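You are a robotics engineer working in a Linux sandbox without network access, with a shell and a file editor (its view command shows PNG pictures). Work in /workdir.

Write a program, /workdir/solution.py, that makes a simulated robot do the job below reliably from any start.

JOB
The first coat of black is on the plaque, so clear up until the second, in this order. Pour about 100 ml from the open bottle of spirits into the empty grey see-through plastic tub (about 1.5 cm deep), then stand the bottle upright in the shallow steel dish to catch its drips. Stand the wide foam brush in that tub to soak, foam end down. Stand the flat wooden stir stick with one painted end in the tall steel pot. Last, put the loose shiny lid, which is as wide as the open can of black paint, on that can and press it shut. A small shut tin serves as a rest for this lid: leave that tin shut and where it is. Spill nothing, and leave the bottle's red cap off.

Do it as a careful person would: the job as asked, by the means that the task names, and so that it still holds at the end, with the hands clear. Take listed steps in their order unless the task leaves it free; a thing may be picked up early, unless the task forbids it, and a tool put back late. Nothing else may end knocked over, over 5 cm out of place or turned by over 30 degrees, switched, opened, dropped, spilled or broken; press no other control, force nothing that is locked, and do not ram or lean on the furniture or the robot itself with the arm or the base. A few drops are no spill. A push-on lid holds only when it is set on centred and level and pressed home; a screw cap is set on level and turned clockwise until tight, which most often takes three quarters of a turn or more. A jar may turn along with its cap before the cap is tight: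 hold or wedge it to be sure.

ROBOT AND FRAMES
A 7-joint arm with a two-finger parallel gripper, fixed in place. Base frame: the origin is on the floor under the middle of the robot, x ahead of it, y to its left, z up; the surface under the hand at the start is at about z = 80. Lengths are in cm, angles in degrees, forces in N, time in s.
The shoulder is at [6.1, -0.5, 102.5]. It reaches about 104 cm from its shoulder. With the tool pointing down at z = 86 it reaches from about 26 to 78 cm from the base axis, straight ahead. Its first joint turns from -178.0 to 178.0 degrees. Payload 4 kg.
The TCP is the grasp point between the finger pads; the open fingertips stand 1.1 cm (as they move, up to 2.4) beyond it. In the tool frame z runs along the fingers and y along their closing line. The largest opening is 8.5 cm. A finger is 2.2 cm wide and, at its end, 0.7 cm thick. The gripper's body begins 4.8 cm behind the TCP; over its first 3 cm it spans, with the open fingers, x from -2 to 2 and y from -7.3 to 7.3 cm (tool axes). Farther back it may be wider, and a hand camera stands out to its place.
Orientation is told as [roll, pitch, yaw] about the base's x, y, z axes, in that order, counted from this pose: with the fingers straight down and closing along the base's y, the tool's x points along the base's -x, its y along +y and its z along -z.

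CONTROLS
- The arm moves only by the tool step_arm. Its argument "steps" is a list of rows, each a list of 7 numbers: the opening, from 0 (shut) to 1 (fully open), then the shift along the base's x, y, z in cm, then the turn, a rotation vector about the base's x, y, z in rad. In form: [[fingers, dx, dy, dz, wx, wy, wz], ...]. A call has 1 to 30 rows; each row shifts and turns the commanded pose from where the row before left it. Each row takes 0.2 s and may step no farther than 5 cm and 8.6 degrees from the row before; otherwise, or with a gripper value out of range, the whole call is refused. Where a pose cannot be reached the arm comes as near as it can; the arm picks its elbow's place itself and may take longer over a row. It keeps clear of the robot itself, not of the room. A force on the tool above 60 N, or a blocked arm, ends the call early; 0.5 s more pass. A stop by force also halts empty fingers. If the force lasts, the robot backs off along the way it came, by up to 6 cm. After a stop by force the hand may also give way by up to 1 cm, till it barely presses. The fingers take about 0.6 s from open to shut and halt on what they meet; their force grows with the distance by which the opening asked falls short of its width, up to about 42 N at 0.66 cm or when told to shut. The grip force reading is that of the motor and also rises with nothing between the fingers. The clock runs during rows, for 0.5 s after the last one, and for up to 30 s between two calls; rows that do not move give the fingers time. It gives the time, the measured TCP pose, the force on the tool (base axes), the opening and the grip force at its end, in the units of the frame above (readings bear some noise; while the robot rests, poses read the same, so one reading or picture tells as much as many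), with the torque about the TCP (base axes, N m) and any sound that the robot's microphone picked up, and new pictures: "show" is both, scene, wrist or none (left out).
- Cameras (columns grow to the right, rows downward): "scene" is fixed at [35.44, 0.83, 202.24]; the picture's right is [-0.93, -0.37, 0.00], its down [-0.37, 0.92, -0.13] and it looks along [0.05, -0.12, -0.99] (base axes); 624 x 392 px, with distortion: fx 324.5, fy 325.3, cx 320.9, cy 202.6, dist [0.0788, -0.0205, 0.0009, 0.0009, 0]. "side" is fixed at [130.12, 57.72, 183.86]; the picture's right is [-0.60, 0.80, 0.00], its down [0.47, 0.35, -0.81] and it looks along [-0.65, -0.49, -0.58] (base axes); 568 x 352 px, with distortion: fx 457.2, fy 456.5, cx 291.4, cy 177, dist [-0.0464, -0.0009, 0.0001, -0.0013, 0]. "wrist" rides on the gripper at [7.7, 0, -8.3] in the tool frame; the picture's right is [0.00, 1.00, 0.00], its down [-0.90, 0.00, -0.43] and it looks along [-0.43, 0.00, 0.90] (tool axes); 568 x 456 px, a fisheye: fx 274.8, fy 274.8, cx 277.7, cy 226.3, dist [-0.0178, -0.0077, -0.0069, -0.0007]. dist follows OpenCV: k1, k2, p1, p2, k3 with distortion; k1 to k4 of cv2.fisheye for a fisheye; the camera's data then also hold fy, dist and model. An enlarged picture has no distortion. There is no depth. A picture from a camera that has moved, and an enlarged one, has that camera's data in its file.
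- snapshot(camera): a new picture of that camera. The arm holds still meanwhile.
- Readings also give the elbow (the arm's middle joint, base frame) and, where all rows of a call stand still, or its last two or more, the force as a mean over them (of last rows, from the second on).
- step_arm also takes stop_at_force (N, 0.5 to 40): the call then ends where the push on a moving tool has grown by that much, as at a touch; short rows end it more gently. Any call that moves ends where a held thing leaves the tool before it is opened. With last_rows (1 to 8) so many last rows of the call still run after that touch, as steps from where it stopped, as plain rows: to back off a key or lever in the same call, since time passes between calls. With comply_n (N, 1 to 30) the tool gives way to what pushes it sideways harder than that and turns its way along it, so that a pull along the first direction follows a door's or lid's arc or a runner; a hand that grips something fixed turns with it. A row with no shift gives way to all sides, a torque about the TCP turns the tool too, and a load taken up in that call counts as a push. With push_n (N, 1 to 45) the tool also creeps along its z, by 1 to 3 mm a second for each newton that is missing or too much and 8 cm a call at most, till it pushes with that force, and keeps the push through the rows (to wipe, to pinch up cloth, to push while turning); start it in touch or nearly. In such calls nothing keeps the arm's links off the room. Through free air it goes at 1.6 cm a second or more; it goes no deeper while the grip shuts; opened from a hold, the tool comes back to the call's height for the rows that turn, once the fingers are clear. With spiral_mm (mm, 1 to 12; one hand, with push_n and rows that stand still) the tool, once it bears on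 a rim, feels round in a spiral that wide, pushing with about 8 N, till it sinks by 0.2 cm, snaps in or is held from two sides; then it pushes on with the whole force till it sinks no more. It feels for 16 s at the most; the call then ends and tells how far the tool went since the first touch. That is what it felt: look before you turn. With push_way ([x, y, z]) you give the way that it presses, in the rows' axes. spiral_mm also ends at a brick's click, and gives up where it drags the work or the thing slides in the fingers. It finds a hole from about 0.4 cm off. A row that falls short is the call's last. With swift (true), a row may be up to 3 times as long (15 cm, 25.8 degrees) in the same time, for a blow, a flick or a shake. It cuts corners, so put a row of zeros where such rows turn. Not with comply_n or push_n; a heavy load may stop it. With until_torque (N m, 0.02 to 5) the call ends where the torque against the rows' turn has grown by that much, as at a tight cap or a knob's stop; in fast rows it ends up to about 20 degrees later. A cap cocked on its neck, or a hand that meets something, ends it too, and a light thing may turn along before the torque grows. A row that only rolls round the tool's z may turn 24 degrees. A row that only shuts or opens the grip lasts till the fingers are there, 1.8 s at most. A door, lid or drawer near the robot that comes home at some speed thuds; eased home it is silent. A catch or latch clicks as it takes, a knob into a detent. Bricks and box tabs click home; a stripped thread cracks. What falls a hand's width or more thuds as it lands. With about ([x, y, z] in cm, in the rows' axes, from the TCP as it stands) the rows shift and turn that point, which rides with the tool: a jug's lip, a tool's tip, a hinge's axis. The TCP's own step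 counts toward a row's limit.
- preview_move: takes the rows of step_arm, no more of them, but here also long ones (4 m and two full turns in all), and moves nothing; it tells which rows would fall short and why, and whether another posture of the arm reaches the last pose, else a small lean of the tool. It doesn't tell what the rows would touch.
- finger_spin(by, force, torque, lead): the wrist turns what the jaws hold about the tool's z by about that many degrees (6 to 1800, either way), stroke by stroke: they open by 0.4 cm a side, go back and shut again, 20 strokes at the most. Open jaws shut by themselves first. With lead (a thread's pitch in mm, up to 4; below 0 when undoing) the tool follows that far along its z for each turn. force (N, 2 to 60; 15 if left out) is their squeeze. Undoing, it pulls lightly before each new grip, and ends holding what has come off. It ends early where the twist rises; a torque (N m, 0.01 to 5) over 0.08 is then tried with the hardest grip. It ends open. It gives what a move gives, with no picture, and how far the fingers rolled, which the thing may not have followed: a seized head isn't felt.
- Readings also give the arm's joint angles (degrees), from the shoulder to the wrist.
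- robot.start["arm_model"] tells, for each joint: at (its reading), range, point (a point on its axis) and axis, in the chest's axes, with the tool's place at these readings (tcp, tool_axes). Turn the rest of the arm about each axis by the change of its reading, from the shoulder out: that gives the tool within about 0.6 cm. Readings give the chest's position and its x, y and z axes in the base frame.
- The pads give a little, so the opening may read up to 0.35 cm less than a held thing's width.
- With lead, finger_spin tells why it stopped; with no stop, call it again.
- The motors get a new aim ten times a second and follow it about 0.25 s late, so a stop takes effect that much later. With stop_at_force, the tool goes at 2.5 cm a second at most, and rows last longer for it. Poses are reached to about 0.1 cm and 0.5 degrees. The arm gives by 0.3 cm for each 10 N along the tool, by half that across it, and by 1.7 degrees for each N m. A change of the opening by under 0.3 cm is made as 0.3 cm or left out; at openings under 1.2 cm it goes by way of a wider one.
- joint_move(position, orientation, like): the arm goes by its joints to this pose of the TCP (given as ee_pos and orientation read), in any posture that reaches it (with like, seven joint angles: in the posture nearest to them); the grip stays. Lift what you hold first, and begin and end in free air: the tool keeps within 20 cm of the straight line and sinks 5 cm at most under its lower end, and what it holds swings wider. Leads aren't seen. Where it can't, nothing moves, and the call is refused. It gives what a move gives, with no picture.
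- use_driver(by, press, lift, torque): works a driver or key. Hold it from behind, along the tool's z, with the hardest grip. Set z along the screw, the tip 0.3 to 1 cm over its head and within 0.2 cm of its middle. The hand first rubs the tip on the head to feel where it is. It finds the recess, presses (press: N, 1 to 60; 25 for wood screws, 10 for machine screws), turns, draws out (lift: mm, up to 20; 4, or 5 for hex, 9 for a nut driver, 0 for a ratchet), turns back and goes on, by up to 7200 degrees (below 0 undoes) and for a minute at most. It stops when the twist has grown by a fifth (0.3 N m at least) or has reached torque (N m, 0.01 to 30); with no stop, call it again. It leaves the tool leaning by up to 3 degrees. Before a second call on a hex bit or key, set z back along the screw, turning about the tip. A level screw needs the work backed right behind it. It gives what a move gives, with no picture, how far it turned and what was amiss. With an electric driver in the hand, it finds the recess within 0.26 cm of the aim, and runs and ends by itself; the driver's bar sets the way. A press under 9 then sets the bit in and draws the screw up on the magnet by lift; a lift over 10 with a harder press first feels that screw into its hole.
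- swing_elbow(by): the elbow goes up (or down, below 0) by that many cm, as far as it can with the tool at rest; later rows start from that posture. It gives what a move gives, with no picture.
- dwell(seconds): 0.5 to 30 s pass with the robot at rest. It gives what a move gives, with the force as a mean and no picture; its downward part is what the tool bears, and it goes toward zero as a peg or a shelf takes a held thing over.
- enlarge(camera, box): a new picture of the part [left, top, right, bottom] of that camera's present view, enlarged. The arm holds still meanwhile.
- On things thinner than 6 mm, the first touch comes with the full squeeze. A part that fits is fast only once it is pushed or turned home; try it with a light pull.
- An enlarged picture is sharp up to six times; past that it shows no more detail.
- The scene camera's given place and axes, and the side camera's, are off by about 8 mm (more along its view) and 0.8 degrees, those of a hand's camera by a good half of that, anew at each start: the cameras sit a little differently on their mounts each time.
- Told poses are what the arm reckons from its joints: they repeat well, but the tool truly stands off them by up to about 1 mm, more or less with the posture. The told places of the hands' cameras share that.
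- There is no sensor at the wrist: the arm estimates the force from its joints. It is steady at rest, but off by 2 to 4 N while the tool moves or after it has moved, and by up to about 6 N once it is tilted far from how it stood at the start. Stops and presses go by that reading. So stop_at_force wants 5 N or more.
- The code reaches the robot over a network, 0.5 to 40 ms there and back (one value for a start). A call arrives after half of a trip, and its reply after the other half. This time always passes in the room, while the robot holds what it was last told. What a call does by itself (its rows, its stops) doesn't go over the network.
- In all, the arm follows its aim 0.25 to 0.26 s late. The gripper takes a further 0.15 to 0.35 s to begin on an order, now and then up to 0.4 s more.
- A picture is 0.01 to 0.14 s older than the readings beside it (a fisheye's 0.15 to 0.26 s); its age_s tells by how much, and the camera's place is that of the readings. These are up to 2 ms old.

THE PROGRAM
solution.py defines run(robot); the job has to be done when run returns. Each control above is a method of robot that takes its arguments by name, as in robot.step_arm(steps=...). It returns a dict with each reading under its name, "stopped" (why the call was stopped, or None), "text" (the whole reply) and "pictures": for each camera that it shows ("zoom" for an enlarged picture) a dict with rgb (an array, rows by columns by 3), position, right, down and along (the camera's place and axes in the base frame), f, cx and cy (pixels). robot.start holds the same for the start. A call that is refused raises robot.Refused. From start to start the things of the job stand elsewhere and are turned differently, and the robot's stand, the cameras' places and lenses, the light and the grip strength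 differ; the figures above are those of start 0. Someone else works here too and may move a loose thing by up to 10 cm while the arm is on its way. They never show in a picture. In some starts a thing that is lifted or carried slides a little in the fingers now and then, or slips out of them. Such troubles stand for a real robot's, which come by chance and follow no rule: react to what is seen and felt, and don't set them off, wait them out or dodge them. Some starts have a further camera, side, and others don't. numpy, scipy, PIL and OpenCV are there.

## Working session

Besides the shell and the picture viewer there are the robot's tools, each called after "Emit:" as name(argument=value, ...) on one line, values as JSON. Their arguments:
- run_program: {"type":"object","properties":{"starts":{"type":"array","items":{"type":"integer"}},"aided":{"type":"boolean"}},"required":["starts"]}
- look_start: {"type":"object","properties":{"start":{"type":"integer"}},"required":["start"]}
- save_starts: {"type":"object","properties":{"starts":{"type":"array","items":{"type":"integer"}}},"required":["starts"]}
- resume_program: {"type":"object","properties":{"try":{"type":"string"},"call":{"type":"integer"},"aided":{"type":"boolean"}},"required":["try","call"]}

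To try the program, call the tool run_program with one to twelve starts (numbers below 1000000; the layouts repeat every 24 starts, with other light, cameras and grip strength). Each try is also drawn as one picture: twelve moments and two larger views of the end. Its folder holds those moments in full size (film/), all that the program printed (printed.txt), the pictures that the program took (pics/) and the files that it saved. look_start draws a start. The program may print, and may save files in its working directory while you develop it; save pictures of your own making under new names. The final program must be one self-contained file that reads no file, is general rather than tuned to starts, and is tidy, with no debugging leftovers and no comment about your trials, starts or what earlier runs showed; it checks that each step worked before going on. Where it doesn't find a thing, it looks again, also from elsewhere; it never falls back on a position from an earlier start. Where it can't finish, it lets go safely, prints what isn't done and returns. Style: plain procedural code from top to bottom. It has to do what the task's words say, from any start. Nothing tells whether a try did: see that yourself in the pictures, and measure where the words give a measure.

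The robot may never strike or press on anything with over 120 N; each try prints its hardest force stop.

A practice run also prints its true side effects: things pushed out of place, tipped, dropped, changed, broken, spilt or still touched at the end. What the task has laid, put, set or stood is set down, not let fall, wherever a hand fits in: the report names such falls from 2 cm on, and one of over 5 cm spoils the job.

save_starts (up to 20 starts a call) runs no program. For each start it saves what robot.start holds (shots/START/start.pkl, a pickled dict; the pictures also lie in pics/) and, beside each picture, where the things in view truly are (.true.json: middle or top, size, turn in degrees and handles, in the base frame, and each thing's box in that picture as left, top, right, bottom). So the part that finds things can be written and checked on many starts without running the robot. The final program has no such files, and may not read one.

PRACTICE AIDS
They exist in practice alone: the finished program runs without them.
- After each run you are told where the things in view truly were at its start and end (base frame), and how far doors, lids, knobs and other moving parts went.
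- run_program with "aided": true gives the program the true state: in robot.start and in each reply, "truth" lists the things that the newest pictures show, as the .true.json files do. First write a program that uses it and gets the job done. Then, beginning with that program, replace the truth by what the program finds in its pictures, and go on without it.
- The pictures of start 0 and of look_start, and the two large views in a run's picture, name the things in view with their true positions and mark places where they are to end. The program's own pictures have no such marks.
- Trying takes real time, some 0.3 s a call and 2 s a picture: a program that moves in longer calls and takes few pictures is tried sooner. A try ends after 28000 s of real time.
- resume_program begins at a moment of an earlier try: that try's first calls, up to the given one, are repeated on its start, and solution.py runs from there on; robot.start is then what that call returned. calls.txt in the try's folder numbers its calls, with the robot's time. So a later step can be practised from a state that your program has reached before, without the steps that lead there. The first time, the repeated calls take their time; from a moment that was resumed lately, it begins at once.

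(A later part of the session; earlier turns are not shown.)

```bash
cd /workdir && cat src/f_1look.py src/d_lid.py src/d_bottle.py
```

```text
# ---------------------------------------------------------------- keeping track of the things

# The headings and dips from which the hand looks over the bench; the second round is for what the first missed.
SURVEYS = [[(55, 72), (25, 52), (-10, 75), (-45, 52), (-78, 72)],
           [(-95, 55), (-60, 70), (-25, 45), (5, 62), (35, 45), (60, 58)]]
BENCH, BENCH_HALF = np.array([25.0, -10.0]), 80
seen = {}   # for each round thing, its sightings since it last moved


def glance(camera="wrist"):
    return as_view(arm["robot"].snapshot(camera=camera)["pictures"][camera], camera)


def look(cameras=None):
    """Fresh views, taken with the arm at rest."""
    pause(0.5)
    return [glance(camera) for camera in cameras or arm["cameras"]]


def enlarged(view, middle, half):
    """A sharper view of what lies within half (cm) of a point; the view itself if it doesn't show the point."""
    pixel, size = project(view, middle), np.array(view["clear"].shape[::-1])
    margin = half * view["f"] / np.linalg.norm(middle - view["position"])
    if (pixel < 0).any() or (pixel > size).any():
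        return view
    box = np.concatenate([np.maximum(pixel - margin, 0), np.minimum(pixel + margin, size)]).astype(int)
    try:
        picture = arm["robot"].enlarge(camera=view["camera"], box=box.tolist())["pictures"]["zoom"]
    except arm["robot"].Refused:
        return view
    return as_view(picture, view["camera"], view["white"])


def loaded_fingers():
    """The balls that cover the fingers and what they hold."""
    held = arm["held"]
    return np.vstack([OPEN_FINGERS if held["gap"] > 4 else SHUT_FINGERS, held["load"]]) if held else OPEN_FINGERS


def held_names():
    return [arm["held"]["name"]] if arm["held"] else []


def past_load(views):
    """The views without what the hand holds."""
    tcp, tool = arm["pose"]
    balls = arm["held"]["load"] if arm["held"] else []
    return [masked(view, [tcp + tool @ ball[:3] + BALL * (ball[3] - 0.5) for ball in balls]) for view in views]


def record(name, sights):
    """Keep new sightings of a thing: all from the hand, and the latest from each fixed camera."""
    fixed = {sight["view"]["camera"] for sight in sights} - {"wrist"}
    seen[name] = [sight for sight in seen.get(name, [])[-9:] if sight["view"]["camera"] not in fixed] + sights


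def recalibrate():
    places = {name: things[name] for name, sights in seen.items() if sights}
    things.update(calibrate([sight for name in places for sight in seen[name]], places))


def locate(name, views):
    """Bring a round thing's place up to date. Gives whether it was seen."""
    fit = spotted(past_load(views), name)
    if fit is None:
        return False
    place, sights = fit
    shifts = [np.linalg.norm(misfit(sight, things[name])) * sight["doubt"] * sight["grain"] for sight in sights]
    if np.median(shifts) > 0.6:
        seen[name], things[name] = [], place
    record(name, sights)
    things[name] = place_from(seen[name], things[name])
    return True


def note_bar(name, middle, along):
    things[name], in_way[name] = {"middle": middle, "along": along}, bar_cylinders(name, middle, along)


def is_propped(middle):
    return middle[2] > TABLE + 4


def fit_lying(name, views, middle, along, heave=0.001):
    """Fit the brush or stick where it lies, its height being off by about the heave. Gives what bar_fit gives."""
    views = views if is_propped(middle) else [masked(view, standing_parts()) for view in views]
    moves = free_moves(along, unit(np.cross(UP, along)), 0.6, 0.5, 0.04, heave, heave / 9)
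    return bar_fit(views, name, middle, along, moves)


def bar_lying(views, name, near, half):
    """Fit the brush or stick as it would lie within half of a place. Gives what bar_fit gives.

    It lies flat on the table, unless it fits clearly better raised, as by the edge of a board.
    """
    fits = []
    for rise, heave in ((0.0, 0.001), (1.2, 0.7)):
        found, middle, along = bar_search(table_maps(views, near, half, 0.5 + rise), name, near)
        fits.append(fit_lying(name, views, middle + rise * UP, along, heave) if found > 0.38 else (0.0, None, None))
        if fits[0][0] > 0.6:
            break
    return fits[-1] if fits[-1][0] > fits[0][0] + 0.1 else fits[0]


def locate_lying(name, views, near, half):
    """Update the pose of the brush or stick: as it was, or lying within half of a place. Gives whether it was seen."""
    score, middle, along = fit_lying(name, views, **things[name]) if name in things else (0.0, None, None)
    if score < BAR_SHOWS or not is_propped(middle):
        lying = bar_lying(views, name, near, half)
        if lying[0] > 0.9 * score:
            score, middle, along = lying
    if score > BAR_SHOWS:
        note_bar(name, middle, along)
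    return score > BAR_SHOWS


def sighted(name, views):
    if name in BARS:
        return locate_lying(name, views, things[name]["middle"][:2], 30)
    return locate(name, views)


def refresh(views):
    """Bring the places of all round things up to date, and with them the cameras' mounts."""
    for name in list(seen):
        locate(name, views)
    recalibrate()
    if "bottle" not in seen:
        things["bottle"] = things["dish"]
    if "lid" in seen:
        things["tin"] = things["lid"]


def overview(stops):
    """Views of the bench from high up, or from as near to each stop as the arm gets."""
    views = []
    for heading, dip in stops:
        wrist = point(arm["shoulder"] + 27 * level(heading), 75), aimed(heading, dip)
        with suppress(NoWay):
            travel(postures(backed(wrist, -WRIST_BACK))[0])
        views += look(["wrist"])
    return views + look([camera for camera in arm["cameras"] if camera != "wrist"])


def identify(views):
    """Find all things in the views, and calibrate the cameras by them. Gives the names of those not found."""
    places = {}
    for name in CIRCLES:
        places.update({name: place for score, place in search(views, name, BENCH, BENCH_HALF, 1.2)[::-1]
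                       if score > LIKELY[name] and all(apart(place, spot) > CIRCLES[other][0][0] + 1.5
                                                       for other, spot in places.items())})
    if "turntable" in places:
        in_way["turntable"] = [(*places.pop("turntable"), 13.7, TABLE + 7.6)]
    things.update(places)
    for reach in (1.5, 0.6):
        seen.clear()
        for name in set(CLEAR) & set(places):
            sights = [sighting(view, name, things[name], reach * (1 if view["camera"] == "wrist" else 2))
                      for view in views]
            sights = [sight for sight in sights if sight and sight["score"] > 0.7 * CLEAR[name]]
            if sights:
                seen[name] = sights
        if seen:
            recalibrate()
    if "lid" in seen:
        things["tin"] = things["lid"]
    in_way["boards"] = boards_in(table_maps(views, BENCH, BENCH_HALF), BENCH)
    return ([name for name in CLEAR if name not in seen]
            + [name for name in BARS if not locate_lying(name, views, BENCH, BENCH_HALF)])


def survey():
    views = []
    for stops in SURVEYS:
        views += overview(stops)
        missing = identify(views)
        if not missing:
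            return
    raise Trouble("not found: " + ", ".join(missing))


def kept_level():
    """Whether the hand holds a thing that it must not tip."""
    return bool(arm["held"]) and arm["held"]["name"] in ("bottle", "lid")


def peeks(target, slope, view, start, _):
    """Options to bring the hand's camera to where it looks down on a point, past the fingers and their load."""
    rays = [unit([aside, -up, 1]) @ view["axes"] for aside in (0, -0.5, 0.5, -0.95, 0.95) for up in (0.05, 0.35)]
    rays = [start[1].T @ ray for ray in rays if sampled(view, (view["position"] + 30 * ray + 4 * BALL)[None])[1].all()]
    if arm["held"]:
        heading, taken = heading_of(start[1][:, 2]), arm["held"]["taken"][1]
        upright = turn(UP, heading - heading_of(taken[:, 2])) @ taken if kept_level() else start[1]
        stances = [turn(level(heading + 90), nod) @ upright @ turn(UP, roll)
                   for nod in range(0, 25 if kept_level() else 85, 12) for roll in (0, -20, 20, -38, 38)]
    else:
        stances = [aimed(bearing(target), dip) for dip in range(10, 91, 10)]
    options = []
    for axes, ray in product([turn(UP, swing) @ stance for swing in (0, -35, 35, -70, 70) for stance in stances], rays):
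        miss = abs(np.degrees(np.arcsin(-axes[2] @ ray)) - slope)
        for distance in (35, 45) if miss < 7 else ():
            end = target - axes @ (WRIST_CAMERA + distance * ray), axes
            way = carried(start, end, 0 if kept_level() else 3) if arm["held"] else [end]
            options.append({"cost": miss / 8 + distance / 15, "legs": [leg(way, loaded_fingers(), held_names())]})
    return options


def peek(target, slope=58):
    """Move to where the hand's camera sees a point well, and give fresh views."""
    view = past_load([glance()])[0]
    option = plan([partial(peeks, target, slope, view)], "look from nearby", anew=not arm["held"])
    if arm["held"]:
        follow(option["legs"], cm=2.5, degrees=5)
    else:
        begin(option)
    return look()


def middle_of(name):
    return things[name]["middle"] if name in BARS else point(things[name], BULK[name][1] / 2)


def find(name):
    """Make sure of where a thing is, looking from elsewhere if need be."""
    views = look()
    if not arm["held"]:
        refresh(views)
    if sighted(name, views) or sighted(name, peek(middle_of(name))):
        return
    for stops in SURVEYS if not arm["held"] else ():
        views = overview(stops)
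        if locate_lying(name, views, BENCH, BENCH_HALF) if name in BARS else locate(name, views):
            return
    raise Trouble(f"the {name} is not to be seen")


# ---------------------------------------------------------------- ways to handle the lid

LID_RADIUS = 5.15
LID_REST = 7.85         # the height of the lid's middle on the tin
LID_HALF = 0.35         # half its thickness
CAN_TOP, CAN_SEAT = 10.9, 10.5   # the heights of the can's lip and of the seat within it
LID_BITE = 1.15         # how far the fingertips reach over the lid's edge
LID_GAP = 2.6           # how wide the fingers open to take it
LID_LOOSE = 2.0         # and to let it go


def lid_load(held):
    return np.array([(*(held + 3.2 * np.array([np.cos(a), 0, np.sin(a)])), 2.3) for a in np.radians(range(0, 360, 60))])


def lid_grips(*_):
    options, beyond = [], LID_RADIUS - LID_BITE + finger_reach(2 * LID_HALF)
    for offset in range(-165, 166, 10):
        for roll in (-90, 90):
            axes = aimed(bearing(things["lid"]) + offset, 0, roll)
            hold = backed((point(things["lid"], LID_REST), axes), beyond)
            ready = backed(hold, 4)
            above, lifted = shifted(ready, 10 * UP), shifted(hold, 6 * UP)
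            options.append({"hold": hold, "ready": ready, "lifted": lifted, "held": np.array([0, 0, beyond]), "legs": [
                leg([above] + line(above, ready), SHUT_FINGERS),
                leg(line(ready, hold) + line(hold, lifted), SHUT_FINGERS, ["lid", "tin"])]})
    return options


def lid_sets(start, held):
    """Options to set the lid's far edge on the can's seat and to let its near edge slide off the lower finger.

    The opened hand tips down, so that the finger is a ramp and does not drag the lid away. It nudges
    the lid up to the far lip, draws back, and pushes the near edge off the lip.
    """
    options, balls = [], np.vstack([SHUT_FINGERS, lid_load(held)])
    for heading in bearing(things["can"]) + np.arange(-90, 91, 15):
        ahead, roll, over = level(heading), -90 * np.sign(start[1][2, 1]), aimed(heading, 14)[:, 0]
        axes, tipping = aimed(heading, 14, roll), turn(level(heading + 90), 26)
        far_edge = point(things["can"], CAN_SEAT + 0.1) + (LID_RADIUS - 0.45) * ahead
        middle = far_edge - LID_RADIUS * axes[:, 2] + LID_HALF * over
        laid, near_edge = (middle - axes @ held, axes), middle - LID_RADIUS * axes[:, 2] - LID_LOOSE / 2 * over
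        tipped = near_edge + tipping @ (laid[0] - near_edge), tipping @ axes
        tip = tipping @ (finger_reach(LID_LOOSE) * axes[:, 2] - LID_LOOSE / 2 * over)
        pushed = point(things["can"], CAN_TOP + 0.7) - (LID_RADIUS - 0.3) * ahead - tip, tipped[1]
        freeing = [tipped, shifted(tipped, 0.8 * ahead), shifted(tipped, 0.3 * UP - 3 * ahead),
                   shifted(pushed, -2 * ahead), pushed, backed(pushed, 3)]
        above, level_axes = shifted(laid, 2.5 * UP), aimed(heading, 0, roll)
        beside = point(things["can"], CAN_TOP + 5) - 11 * ahead - level_axes @ held, level_axes
        options += [{"laid": laid, "above": above, "freeing": freeing, "cost": rise / 20, "legs": [
            leg(carried(start, beside, rise), balls, ["lid", "tin"]),
            leg(line(beside, above), balls, ["lid", "can"]),
            leg(line(laid, tipped) + freeing[1:], SHUT_FINGERS, ["lid", "can"])]} for rise in (1, 11, 21)]
    return options


def lid_presses(sweep, *_):
    """Options to set the shut fingertips on the middle of the lid.

    With sweep they first circle in on its edge, to push it off the can's lip wherever it rests on that.
    """
    options = []
    for dip in (90, 70, 55, 40):
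        for offset in range(-90, 91, 30):
            axes = aimed(bearing(things["can"]) + offset, dip)
            touch = point(things["can"], CAN_SEAT + 2 * LID_HALF) - lowest_corner(axes, 0), axes
            circling = [shifted(touch, 0.08 * UP + max(9 - angle / 200, LID_RADIUS + 0.4) * level(angle))
                        for angle in range(0, 1081, 15)]
            way = [shifted(circling[0], 3 * UP), *circling, shifted(circling[-1], 3 * UP)] if sweep else []
            above = shifted(touch, 12 * UP)
            options.append({"touch": touch, "above": above, "way": way, "cost": abs(dip - 70) / 20, "legs": [
                leg([above], SHUT_FINGERS),
                leg(line(above, touch) + way[1:26:2], SHUT_FINGERS, ["can", "lid"])]})
    return options


# ---------------------------------------------------------------- ways to handle the bottle

BOTTLE_GRIP = 8.5       # how high on the bottle the fingers take it
BOTTLE_DIP = 12.0
CARRY = 12.5            # how high the bottle's foot is carried
# By tilt: the height of the bottle's mouth over the table, and how far it stays short of the tub's middle.
POUR_TILTS = [0, 30, 50, 65, 78, 90, 110]
POUR_HEIGHTS = [36.8, 32.0, 25.5, 20.0, 15.5, 13.6, 12.6]
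POUR_SHORT = [12.0, 6.0, 3.0, 1.8, 1.5, 1.2, 1.2]


def bottle_load(grip):
    """Balls that cover the bottle when it is held this high."""
    return np.array([(*(aimed(0, BOTTLE_DIP).T @ UP * (height - grip)), radius) for height, radius
                     in ((3.0, 4.3), (6.5, 4.2), (10.5, 4.2), (14.5, 4.0), (19, 2.8), (23, 1.9))])


def bottle_grips(*_):
    options = []
    for offset in range(-105, 106, 15):
        hold = point(things["bottle"], BOTTLE_GRIP), aimed(bearing(things["bottle"]) + offset, BOTTLE_DIP)
        ready = shifted(backed(hold, 11), 2 * UP)
        above = shifted(ready, 10 * UP)
        lifted = shifted(hold, CARRY * UP)
        options.append({"hold": hold, "ready": ready, "lifted": lifted, "held": BOTTLE_GRIP, "legs": [
            leg([above] + line(above, ready), OPEN_FINGERS),
            leg(line(ready, hold) + line(hold, lifted), OPEN_FINGERS, ["bottle", "dish"])]})
    return options


def pour_pose(heading, side, grip, tilt):
    """The pose that tilts the bottle to one side of the heading, with its mouth over the tub."""
    tilted = turn(level(heading), -side * tilt)
    mouth = (point(things["tub"], np.interp(tilt, POUR_TILTS, POUR_HEIGHTS))
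             - level(heading + 90 * side) * np.interp(tilt, POUR_TILTS, POUR_SHORT))
    return mouth - tilted @ UP * (BULK["bottle"][1] - grip), tilted @ aimed(heading, BOTTLE_DIP)


def pours(start, grip):
    options, balls = [], np.vstack([OPEN_FINGERS, bottle_load(grip)])
    for heading in bearing(things["tub"]) + np.arange(-105, 106, 15):
        for side in (-1, 1):
            tilting = [pour_pose(heading, side, grip, tilt) for tilt in range(0, 101, 10)]
            options += [{"heading": heading, "side": side, "cost": rise / 10,
                         "legs": [leg(carried(start, tilting[0], rise), balls, ["bottle"]),
                                  leg(tilting[1:] + tilting[-2::-1], balls, ["bottle", "tub"])]}
                        for rise in (0, 7)]
    return options


def bottle_stands(start, grip):
    options, balls = [], np.vstack([OPEN_FINGERS, bottle_load(grip)])
    for offset in range(-150, 151, 15):
        stood = point(things["dish"], 0.4 + grip), aimed(bearing(things["dish"]) + offset, BOTTLE_DIP)
        above, clear = (point(stood[0], CARRY + grip), stood[1]), backed(stood, 8)
        options += [{"stood": stood, "above": above, "cost": rise / 10, "legs": [
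            leg(carried(start, above, rise), balls, ["bottle"]),
            leg(line(above, stood) + line(stood, clear), OPEN_FINGERS, ["bottle", "dish"])]} for rise in (0, 7)]
    return options
```

```bash
cd /workdir && cat src/d_stand.py src/c_5held.py src/c_4long.py
```

```text
# ---------------------------------------------------------------- ways to handle the brush and the stick

# "holds" (along it, from its middle) and "dips" are the ways to grip it. The fingers are opened to "around"
# and asked to shut to "squeeze". It is stood with its tip "aside" of the vessel's middle, leaning by "lean",
# and then settles at a slant of about "slant".
LONG = {"brush": {"around": 4.0, "squeeze": 0.0, "holds": (-4, -6.5, -2.5), "dips": (55, 70, 90),
                  "into": "tub", "aside": 0.0, "lean": 9.0, "slant": 37.0},
        "stick": {"around": 4.2, "squeeze": 2.2, "holds": (-4, -2, -6, -8, 0, -10, -12, 1.5), "dips": (90, 75),
                  "into": "pot", "aside": 0.8, "lean": 12.0, "slant": 33.0}}
LIFT = 14.0   # how high the brush and the stick are carried
# Ways to carry them: the point about which the butt is raised (0: the fingers, 1: the tip), the shares of the time
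# at which it has arrived and at which the raising begins, and how far the way bulges to the left and upwards.
CARRIES = [(1, 0.6, 0.55, 0, 0), (1, 0.6, 0.55, -14, 0), (1, 0.6, 0.55, 14, 0), (1, 0.7, 0.2, 0, 0),
           (0, 1.0, 0.55, 0, 0), (0, 1.0, 0.55, -14, 0), (0, 1.0, 0.55, 14, 0), (0, 1.0, 0.2, 0, 0),
           (0, 1.0, 0.4, 0, 12)]
COMPASS = np.array([level(heading)[:2] for heading in range(0, 360, 10)])
hindrance = dict.fromkeys(range(0, 360, 30), 0.0)   # by heading, how much a thing leaning so is in the lid's way


def finger_balls(gap):
    return SHUT_FINGERS[[0, 0, 1, 2]] + np.outer([1, -1, 0.7, -0.7], [0, gap / 2, 0, 0])


def lowest_corner(axes, gap):
    """From the TCP to the lowest edge of the fingertips."""
    return finger_reach(gap) * axes[:, 2] - 1.1 * axes[:, 0] * np.sign(np.round(axes[2, 0], 2))


def long_grips(name, anywhere, *_):
    """Options to take the brush or stick so that it can be stood or, with anywhere, by any part of its bare wood."""
    shape, middle, along = LONG[name], things[name]["middle"], things[name]["along"]
    holds, dips, fingers, options = shape["holds"], shape["dips"], finger_balls(shape["around"]), []
    if anywhere:
        holds = sorted(np.arange(BARS[name]["from"] + 1, BARS[name]["to"] - 1, 1.5), key=abs)
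        dips = (90, 70, 110, 55, 125, 40, 140)
    for rank, where in enumerate(holds):
        for steepness, dip in enumerate(dips):
            for roll in (0, 180):
                axes, spot = aimed(heading_of(along), dip, roll), middle + along * where
                depth = max(spot[2] - TABLE - 1.3, 0.0)
                hold = point(spot, depth + 0.1) - lowest_corner(axes, 2 * BARS[name]["half"]), axes
                ready, lifted = shifted(hold, 10 * UP), shifted(hold, max(LIFT - depth, 10) * UP)
                under = ["boards", "table"] + ["stick"] * anywhere
                under += ["turntable" for tray in in_way.get("turntable", []) if apart(spot, tray) < 9]
                options.append({"hold": hold, "ready": ready, "lifted": lifted,
                                "cost": 0.3 * rank + 0.8 * steepness + roll / 150,
                                "held": {"middle": axes.T @ (middle - hold[0]), "along": axes.T @ along},
                                "legs": [leg([lifted, ready], fingers, [name]),
                                         leg(line(ready, hold) + line(hold, lifted), fingers, [name, *under])]})
    return options


def tip_of(name, middle, along):
    return middle + BARS[name]["tip"] * along


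def long_load(name, held):
    bar = BARS[name]
    return np.array([(*(held["middle"] + held["along"] * s), bar["broad"] + 0.5 if s > bar["to"] else 1.6)
                     for s in np.linspace(bar["from"] + 1, bar["tip"] - 1.5, 9)])


def leaning(name, heading, slant):
    """The middle and the direction of the brush or stick where it leans on its vessel's rim."""
    radius, height, _ = CIRCLES[LONG[name]["into"]][0]
    rim = point(things[LONG[name]["into"]], height) + level(heading) * (radius - 0.5)
    along = turn(level(heading + 90), slant) @ -UP
    return rim + along * ((height - FLOOR) / -along[2] - BARS[name]["tip"]), along


def bar_cylinders(name, middle, along):
    """Cylinders that cover the brush or stick."""
    spots = middle + np.outer(np.linspace(BARS[name]["from"] + 1, BARS[name]["to"], 4), along)
    return [(x, y, 2.8, z + (1.5 if z > TABLE + 3 else 0.5)) for x, y, z in spots]


def fall_risk(name, poses, held):
    """How badly the held thing would fall on this way: onto other things, off the bench, or beside its vessel."""
    tcps, tools = (np.array(part) for part in zip(*poses))
    middles, alongs, vessel = tcps + tools @ held["middle"], tools @ held["along"], things[LONG[name]["into"]]
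    names, cylinders = obstacles()
    others = cylinders[[other not in ("table", "stand", name) for other in names]]
    gaps = np.linalg.norm(middles[:, None, :2] - others[:, :2], axis=2) - others[:, 2]
    beyond = (middles[:, :2] @ COMPASS.T - (others[:, :2] @ COMPASS.T).max(0)).max(1)
    beside = between(np.linalg.norm(tip_of(name, middles, alongs)[:, :2] - vessel, axis=1), 1, 4)
    mishaps = 0.15 + np.exp(-gaps.min(1).clip(0) / 4) + between(beyond, -10, 10) + 2 * np.abs(alongs[:, 2])
    return float((mishaps * (0.3 + 0.7 * beside)) @ (middles[:, 2] - TABLE) / 20)


def long_carries(start, end, tip):
    """Ways to carry a long thing to the end with its tip kept low, turning it first and raising its butt last."""
    yaw = wrapped(heading_of(end[1][:, 1]) - heading_of(start[1][:, 1]))
    lying = turn(UP, yaw) @ start[1]
    spin = turn_between(lying, end[1])
    first, last = [(tcp + tool @ tip)[2] for tcp, tool in (start, end)]
    for pivot, arrival, delay, bulge, rise in CARRIES:
        shift = end[0] + pivot * (end[1] - lying) @ tip - start[0]
        count = int(max((np.linalg.norm(shift[:2]) + abs(bulge) + 2 * rise) / arrival / 6, abs(yaw) / arrival / 15,
                        np.linalg.norm(spin) / (1 - delay) / 0.25)) + 1
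        share = np.arange(1, count + 1)[:, None] / count
        gone = between(share, 0, arrival)
        raised = Rotation.from_rotvec(between(share, delay, 1) * spin).as_matrix() @ lying
        tools = Rotation.from_rotvec((between(share, 0, 0.8 * arrival) - 1) * np.radians(yaw) * UP).as_matrix() @ raised
        tcps = (start[0] + gone * shift - pivot * (raised - lying) @ tip
                + np.sin(np.pi * gone) * bulge * level(heading_of(shift) + 90))
        tip_heights = np.interp(share[:, 0], [0, 0.2, 0.8, 1], [first, max(first, last) + rise, last + rise, last])
        tcps[:, 2] = tip_heights - tools[:, 2] @ tip
        yield list(zip(tcps, tools))


def long_lays(name, start, held):
    """Options to lay the held thing down nearby, where there is room round it."""
    balls, options = np.vstack([SHUT_FINGERS, long_load(name, held)]), []
    drop = (start[0] + balls[:, :3] @ start[1].T)[:, 2].min() - TABLE - 0.5
    for shift in [distance * level(heading) for distance in (10, 17, 25, 35) for heading in range(0, 360, 30)]:
        over, laid = shifted(start, shift), shifted(start, shift - drop * UP)
        options.append({"laid": laid, "cost": 3 * fall_risk(name, [over], held), "legs": [
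            leg(line(start, over), balls, [name, LONG[name]["into"]]),
            leg([laid], balls + [0, 0, 0, 1], [name, "table"])]})
    return options


def long_stands(name, start, held):
    """Options to stand the held thing in its vessel, leaning away from the hand or towards it."""
    shape, vessel = LONG[name], things[LONG[name]["into"]]
    own = [held["along"], unit(np.cross(held["along"], np.cross([0, 1, 0], held["along"])))]
    tip, balls = tip_of(name, **held), np.vstack([SHUT_FINGERS, long_load(name, held)])
    later = [things["lid"], things["can"], (things["lid"] + things["can"]) / 2]   # where the hand has yet to go
    later += [place - 15 * level(bearing(place))[:2] for place in later[:2]]
    if name == "brush":
        later += [things["stick"]["middle"] + things["stick"]["along"] * s for s in (-9, -4)]
    options = []
    for heading in range(0, 360, 15):
        across = level(heading + 90)
        down = turn(across, shape["lean"]) @ -UP
        butt = bar_cylinders(name, *leaning(name, heading, shape["slant"]))[0]
        crowding = (4 * sum(np.exp(-apart(butt, place) / 8) for place in later)
                    + np.interp(heading, list(hindrance), list(hindrance.values()), period=360))
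        for side in (-1, 1):
            axes = Rotation.align_vectors([down, side * across], own)[0].as_matrix()
            stood = point(vessel, FLOOR) + level(heading) * shape["aside"] - axes @ tip, axes
            above = shifted(stood, (BULK[shape["into"]][1] + 3.0) * UP)
            towards_hand = axes[:, 2] @ level(heading) < 0
            letting_go = leg(line(above, stood) + line(stood, backed(stood, 7)),
                             finger_balls(shape["around"] + 1), [name])
            options += [{"stood": stood, "above": above, "heading": heading,
                         "cost": crowding + 0.8 * towards_hand + 0.3 * fall_risk(name, way, held),
                         "legs": [leg(way, balls, [name, shape["into"]]), letting_go]}
                        for way in long_carries(start, above, tip)]
    return options


# ---------------------------------------------------------------- seeing the bottle in the hand, and the liquid

def grip_height(view, last):
    """How high on the bottle the fingers are, by its label's top and its neck's ring; None if these don't show."""
    red, _, blue = cv2.split(view["colour"])
    marks = np.dstack([between((blue - red) / (blue + 0.1), 0.08, 0.5), tint(view["colour"], "red")])
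    (label, top, _), _, (neck, collar, _), _ = CIRCLES["bottle"]
    circles = [(label, top + way * step) for way in (-1, 1) for step in (0.06, 0.2, 0.6)] + [(neck, collar)]
    probes = np.vstack([ring((0, 0), radius, height - top - TABLE, 36) for radius, height in circles])
    upright = arm["pose"][1] @ aimed(0, BOTTLE_DIP).T

    def scores(amounts):
        leans = Rotation.from_rotvec(np.outer(0.04 * amounts[:, 3], [0, 1, 0])).as_matrix()
        points = probes @ leans + (amounts[:, None, :3] * [0.3, 0.1, 2.0] + (top - last) * UP)
        pixels = project(view, arm["pose"][0] + points @ upright.T).astype(np.float32)
        values = cv2.remap(marks, pixels, None, cv2.INTER_LINEAR).reshape(len(amounts), 7, -1, 2).mean(2)
        return (values[:, :3, 0] - values[:, 3:6, 0]).mean(1) + 0.2 * values[:, 6, 1]

    score, amounts = best_amounts(scores, 4)
    print("  hold", round(score, 2), amounts * [0.3, 0.1, -2, 2.3] + [0, 0, last, 0])  # DEV
    return last - 2.0 * amounts[2] if score > 0.15 else None


def liquid_line(view, expected):
    """The height of the liquid's dark line on the tub's far wall, near the one expected; None if it doesn't show."""
    place, sights = pinned([view], "tub", things["tub"], 0.8)
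    radius, rim, _ = CIRCLES["tub"][0]
    eye, heights = eye_of(view), np.arange(0.5, 4.5, 0.03)
    outwards = np.array([level(heading_of(place - eye[:2]) + angle) for angle in range(-50, 51)])
    wall = point(place, 0) + (radius - 0.2) * outwards + heights[:, None, None] * UP
    colour, shown = sampled(view, wall)
    mouth = wall + (eye - wall) * (TABLE + rim - wall[..., 2:]) / (eye[2] - wall[..., 2:])
    shown &= np.linalg.norm(mouth[..., :2] - place, axis=2) < radius - 0.4
    steps = ndimage.gaussian_filter(np.log(colour[..., 0] + 0.05), (2.5, 3), order=(1, 0))
    strength = (np.tanh(steps / 0.02) * shown).sum(1).clip(0) / np.maximum(shown.sum(1), 40)
    best = heights[np.argmax(strength * np.exp(-((heights - expected) / 1.3) ** 2))]
    edges = (strength == ndimage.maximum_filter(strength, 5)) & (strength > 0.4) & (np.abs(heights - best) < 0.8)
    if not sights or not edges.any():
        return None
    topmost = heights[edges].max()   # glints make further edges under it
    return float(np.average(heights, weights=strength ** 2 * (np.abs(heights - topmost) < 0.15)))


# ---------------------------------------------------------------- seeing the brush and the stick

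# Along each, from its middle: where the bare wood begins and ends, and where the black part ends; half the
# width and half the thickness of the wood; half the width of the black part; height and rise (cm per cm) as it lies.
BARS = {"brush": {"from": -9.2, "to": 5.3, "tip": 11.8, "half": 0.55, "thin": 0.55, "broad": 3.7,
                  "height": 0.8, "rise": 0.03},
        "stick": {"from": -15.0, "to": 6.5, "tip": 15.0, "half": 1.35, "thin": 0.22, "broad": 1.35,
                  "height": 0.35, "rise": 0.0}}
# The black part of each, seen from the side: places along it, each with half its thickness there.
BLACK_PARTS = {"brush": [(5.3, 1.05), (9.9, 1.05), (11.8, 0.2)], "stick": [(6.5, 0.22), (15.0, 0.22)]}
FLOOR = 0.3        # the height of the floor of the tub and of the pot
BAR_SHOWS = 0.33   # the least score of a pose that fits


def standing_parts():
    return [np.vstack([ring(things[name], radius, at, 12) for at in (0, height)])
            for name, (radius, height) in BULK.items() if name in things and name != "cap"]


def table_maps(views, middle, half, height=0.5):
    """Maps of the table's pale wood, warm colours, black and any wood, as the views show it together."""
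    grid, total, weights = plane(middle, half, COARSE, height), 0.0, 1e-3
    for view in views:
        colour, shown = sampled(masked(view, standing_parts()), grid)
        rays = eye_of(view) - grid
        distance = np.linalg.norm(rays, axis=2)
        weight = (shown * np.minimum(view["f"] * rays[..., 2] / distance ** 2, 6.0) ** 2)[..., None]
        kinds = [tint(colour, "pale wood"), tint(colour, "warm"),
                 between(colour.max(2), 0.6, 0.35), tint(colour, "wood")]
        total, weights = total + weight * np.dstack(kinds), weights + weight
    return (total / weights).astype(np.float32)


def bar_search(maps, name, middle):
    """The best score, middle and direction for the brush or stick lying on the table."""
    bar = BARS[name]
    spots = np.argwhere(cv2.blur(maps[..., 0], (2, 2)) - 0.5 * cv2.blur(maps[..., 1], (21, 21)) > 0.25)[:, ::-1]
    if not len(spots):
        return 0.0, None, None
    spots = spots[::len(spots) // 5000 + 1].astype(np.float32)
    centre = (bar["from"] + bar["to"]) / 2
    wood, black = np.linspace(bar["from"] + 0.5, bar["to"] - 0.5, 12), np.linspace(bar["to"] + 1, bar["tip"] - 1, 4)
    inner, outer = bar["half"] - 0.5, bar["half"] + 0.8
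    probes = [[(s, t) for s in lengths for t in widths] for lengths, widths in (
        (wood, (-inner, inner)), (wood, (outer,)), (wood, (-outer,)),
        (black, (0.7 - bar["broad"], bar["broad"] - 0.7)), ((bar["from"] - 1, bar["to"] + 1), (-inner, inner)))]
    best = 0.0, None, None
    for heading in range(0, 360, 3):
        axes = np.array([level(heading), level(heading + 90)])[:, :2]
        inside, left, right, tip, ends = (
            cv2.remap(maps, spots[:, None] + ((np.array(part) - [centre, 0]) @ axes / COARSE).astype(np.float32),
                      None, cv2.INTER_LINEAR).mean(1) for part in probes)
        scores = (inside[:, 0] - np.maximum(left[:, 1], right[:, 1]) - 0.3 * ends[:, 0]) * (0.3 + 0.7 * tip[:, 2])
        if scores.max() > best[0]:
            place = middle + (spots[scores.argmax()] - len(maps) // 2) * COARSE - centre * axes[0]
            best = float(scores.max()), point(place, bar["height"]), unit(level(heading) + bar["rise"] * UP)
    return best


def bar_scores(view, wood, name, middles, alongs, flats):
    """For each pose of the brush or stick: how well its wood stands out in a view, and how much shows."""
    bar = BARS[name]
    across, wide = (units(np.cross(alongs, way)) for way in (eye_of(view) - middles, flats))
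    halves = np.sqrt(bar["thin"] ** 2 + (bar["half"] ** 2 - bar["thin"] ** 2) * (across * wide).sum(1) ** 2)
    edges = [(s, side, 0, side) for s in np.linspace(bar["from"] + 0.6, bar["to"] - 0.6, 12) for side in (-1, 1)]
    edges += [(bar[end], share, way, 0) for end, way in (("from", -1), ("to", 1)) for share in (-0.4, 0, 0.4)]
    lengths, shares, endways, sideways = np.tile(np.transpose(edges), 6)
    outwards = np.repeat([-0.12, -0.3, -0.5, 0.12, 0.3, 0.5], len(edges))
    widths = np.outer(halves, shares) + np.maximum(outwards, -halves[:, None]) * sideways
    points = (middles[:, None] + (lengths + outwards * endways)[:, None] * alongs[:, None]
              + widths[..., None] * across[:, None])
    values, shown = (part.reshape(len(middles), 2, -1) for part in sampled(dict(view, colour=wood), points))
    steps, shown = values[:, 0] - values[:, 1], shown.all(1)
    lopsided = np.abs(steps[:, 0:24:2] - steps[:, 1:24:2]) * shown[:, 0:24:2] * shown[:, 1:24:2]
    return np.array([(steps * shown).mean(1) - lopsided.sum(1) / 50, shown.mean(1)]) * between(halves, 0, 0.55)


def outline_scores(view, dark, name, middles, alongs, flats):
    """For each pose of the brush or stick: how well its black part's outline stands out, and how much shows."""
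    profile = BLACK_PARTS[name] + [(at, -half) for at, half in BLACK_PARTS[name][::-1]]
    left, right = (np.array([(*corner, side * BARS[name]["broad"]) for corner in profile]) for side in (-1, 1))
    edges = np.vstack([left, right, left]), np.vstack([np.roll(left, 1, 0), np.roll(right, 1, 0), right])
    wide, eye = units(np.cross(alongs, flats)), eye_of(view)
    axes = np.stack([alongs, np.cross(wide, alongs), wide], 1)
    starts, ends = (middles[:, None] - eye + corners @ axes for corners in edges)
    normals = np.cross(starts, ends)
    sides = normals @ starts.transpose(0, 2, 1)
    lengths = np.linalg.norm(normals, axis=2) * ((sides.max(2) < 1e-6) | (sides.min(2) > -1e-6))
    outwards = units(-normals * np.sign(sides.sum(2, keepdims=True)))
    points = np.stack([eye + starts + share * (ends - starts) + offset * outwards
                       for offset in (-0.12, -0.4, 0.12, 0.4) for share in (0.15, 0.38, 0.62, 0.85)], 1)
    values, shown = (part.reshape(len(middles), 2, 8, -1)
                     for part in sampled(dict(view, colour=dark), points.reshape(len(middles), -1, 3)))
    weights = shown.all(1) * (lengths / (8 * lengths.sum(1, keepdims=True) + 1e-9))[:, None]
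    return np.array([((values[:, 0] - values[:, 1]) * weights).sum((1, 2)), weights.sum((1, 2))])


def twisted(alongs, flat, angles):
    """The normals of a bar's flat side, turned about its length by these angles (rad)."""
    return np.cos(angles)[:, None] * flat + np.sin(angles)[:, None] * units(np.cross(alongs, flat))


def best_amounts(scores, count):
    """The best score of a row of amounts, each usually within 1 or so, and that row."""
    chance = np.random.default_rng(0)
    mean, spread = np.zeros(count), np.eye(count)
    for _ in range(12):
        amounts = chance.multivariate_normal(mean, spread, 400)
        found = scores(amounts)
        best = np.argsort(0.002 * (amounts ** 2).sum(1) - found)[:40]
        mean, spread = amounts[best].mean(0), 1.5 * np.cov(amounts[best].T)
    return float(found[best].mean()), mean


def bar_fit(views, name, middle, along, moves, flat=UP, twist=0.0, outlined=False):
    """Fit the pose of the brush or stick to the views. Gives the score, the middle and the direction.

    Each row of moves is a way in which it may be off: a shift of its middle and one of its direction.
    Its flat side may be turned by about the twist (rad). It is fitted by its wood and, if outlined, its black part.
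    """
    cues = []
    for view in views:
        ray = eye_of(view) - middle
        sharpness = min(view["f"] / np.linalg.norm(ray), 15.0)
        kinds = [(bar_scores, "pale wood", 1.01 - (unit(ray) @ along) ** 2)] + [(outline_scores, "ink", 0.7)] * outlined
        cues += [(partial(scoring, view, tint(view["colour"], kind), name), sharpness * weight)
                 for scoring, kind, weight in kinds
                 if scoring(view, view["clear"], name, middle[None], along[None], flat)[1] > 0.2]
    if not cues:
        return 0.0, middle, along

    def posed(amounts):
        changes = amounts[:, :-1] @ moves
        alongs = units(along + changes[:, 3:])
        return middle + changes[:, :3], alongs, twisted(alongs, flat, twist * amounts[:, -1])

    def scores(amounts):
        found, shown = sum(weight * scoring(*posed(amounts)) for scoring, weight in cues)
        return found / np.maximum(shown, 0.5 * sum(weight for _, weight in cues))

    score, amounts = best_amounts(scores, len(moves) + 1)
    return score, *(part[0] for part in posed(amounts[None])[:2])


def free_moves(along, across, slide, aside, swing, heave, tilt):
    """Moves for bar_fit: shifts along, across and square to both, and turns to the last two sides."""
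    square, none = np.cross(along, across), np.zeros(3)
    return np.array([np.concatenate(pair) for pair in (
        (slide * along, none), (aside * across, none), (none, swing * across),
        (heave * square, none), (none, tilt * square))])


def tip_scores(views, name, middles, alongs):
    """For each pose of the brush or stick: how likely it is that the black part is at that end of the wood."""
    lengths = np.geomspace(0.8, BARS[name]["tip"] - BARS[name]["to"] - 1, 6) + BARS[name]["to"]
    tips = middles[:, None] + alongs[:, None] * lengths[:, None]
    dark, shown = sum(np.array([between(colour.max(2), 0.65, 0.3) * shows, shows]).sum(2)
                      for colour, shows in (sampled(view, tips) for view in views))
    return (0.5 + (dark + 1) / (shown + 2)) * (tips[:, -1, 2] > TABLE - 1) * (alongs[:, 2] < 0.7)


def best_of_guesses(views, name, middles, alongs, count):
    """Fit the brush or stick from the best few of many poses that differ. Gives what bar_fit gives."""
    flats = twisted(alongs, UP, np.random.default_rng(0).uniform(-1.6, 1.6, len(alongs)))
    found, shown = sum(bar_scores(view, tint(view["colour"], "pale wood"), name, middles, alongs, flats)
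                       for view in views)
    scores, fits = found / (shown + 1) * tip_scores(views, name, middles, alongs), []
    for _ in range(count):
        best = scores.argmax()
        moves = free_moves(alongs[best], unit(np.cross(UP, alongs[best] + 1e-6)), 1.0, 0.3, 0.04, 0.4, 0.05)
        fits.append(bar_fit(views, name, middles[best], alongs[best], moves, flats[best], 0.5))
        scores[(np.linalg.norm(middles - middles[best], axis=1) < 5) & (alongs @ alongs[best] > 0.95)] = -1
    return max(fits, key=lambda fit: fit[0])


def bar_in_vessel(views, name, vessel):
    """Fit the brush or stick as it would lean in a vessel. Gives what bar_fit gives."""
    radius, height, _ = CIRCLES[vessel][0]
    chance = np.random.default_rng(0)
    floor = np.vstack([ring(things[vessel], (radius - 0.6) * share ** 0.5, FLOOR) for share in np.linspace(0, 1, 20)])
    tips = chance.choice(floor, 6000)
    alongs = units(tips - chance.choice(ring(things[vessel], radius - 0.6, height, 180), len(tips)))
    return best_of_guesses(views, name, tips - BARS[name]["tip"] * alongs, alongs, 2)


def bar_anyhow(views, name, near):
    """Fit the brush or stick in any pose near a place, from where the views agree on wood. Gives what bar_fit gives."""
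    bar, grid = BARS[name], np.vstack([plane(near, 25, 0.5, height) for height in np.arange(0.5, 27, 0.5)])
    woods = (sampled(dict(view, colour=tint(view["colour"], "lone wood")), grid) for view in views)
    found, shown = sum(np.array([values * shows, shows]) for values, shows in woods)
    agreed = (found / (shown + 0.7)).reshape(-1, grid.shape[1], grid.shape[1])
    agreed -= ndimage.grey_opening(agreed, (1, *[int(4 * bar["half"]) + 2] * 2))
    spots = grid[(agreed.reshape(shown.shape) > 0.25) & (shown > 1)]
    ends = np.random.default_rng(0).choice(spots, (2, 200000)) if len(spots) else np.zeros((2, 0, 3))
    lengths = np.linalg.norm(ends[1] - ends[0], axis=1) / (bar["to"] - bar["from"])
    ends = ends[:, (lengths > 0.5) & (lengths < 1.05)]
    if not ends.size:
        return 0.0, None, None
    cells = (np.linspace(*ends, 12) - grid[0, 0]).T[::-1] / 0.5
    filled = ndimage.map_coordinates(agreed, cells, order=0)
    ends = ends[:, np.argsort(-np.minimum(filled, 0.5).sum(1))[:3000]]
    ends = np.concatenate([ends, ends[::-1]], 1)
    alongs = units(ends[1] - ends[0])
    score, middle, along = best_of_guesses(views, name, ends[0] - bar["from"] * alongs, alongs, 3)
    middles, alongs = np.array([middle, middle + (bar["from"] + bar["to"]) * along]), np.array([along, -along])
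    best = np.argmax(tip_scores(views, name, middles, alongs))
    return score, middles[best], alongs[best]


def boards_in(maps, middle):
    """Low cylinders that cover the boards and plaques in the table's maps."""
    wide = cv2.morphologyEx((maps[..., 3] > 0.5).astype(np.uint8), cv2.MORPH_CLOSE, np.ones((5, 5), np.uint8))
    depth = ndimage.distance_transform_edt(ndimage.binary_fill_holes(wide)) * COARSE
    grid, cylinders = plane(middle, len(maps) // 2 * COARSE, COARSE, 0)[..., :2], []
    depth[np.linalg.norm(grid - arm["shoulder"][:2], axis=2) > 85] = 0
    while depth.max() > 2.0 and len(cylinders) < 10:
        centre, radius = grid.reshape(-1, 2)[depth.argmax()], depth.max()
        cylinders.append((*centre, radius + 0.5, TABLE + 4.0))
        depth[np.linalg.norm(grid - centre, axis=2) < radius + 0.5] = 0
    return cylinders
```

```bash
cd /workdir && sh fin.sh && cp final.py solution.py && cp final.py final_049.py && cp -r src src_049 && python -c "import ast;ast.parse(open('solution.py').read())" && grep -n "DEV\|truth\|open(" solution.py; ls runs | tail -30; cat sum3.sh
```

```text
unused []
2129 lines; long: []
041_start195
041_start196
041_start197
041_start198
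041_start199
041_start200
042_start201
042_start202
042_start203
042_start204
042_start205
042_start206
042_start207
042_start208
042_start209
042_start210
042_start211
042_start212
048_start1004
048_start1018
048_start1019
048_start1021
048_start1028
048_start1034
048_start1049
048_start1053
048_start1056
048_start1062
048_start1068
048_start1071
for d in "$@"; do echo "$d $(grep -c 'NO SIDE' $d/out.txt): $(grep -E "^(Trying|Not done|Trace|poured|lowered|All done|plan carry)" $d/out.txt | sed 's/\([0-9]\.[0-9][0-9]\)[0-9]*/\1/g; s/Trying to //; s/; the commanded.*//; s/a move ended early (stopped in//; s/^plan carry it back.*/BACK/' | cut -c1-110 | tr '\n' '|')"; done
```

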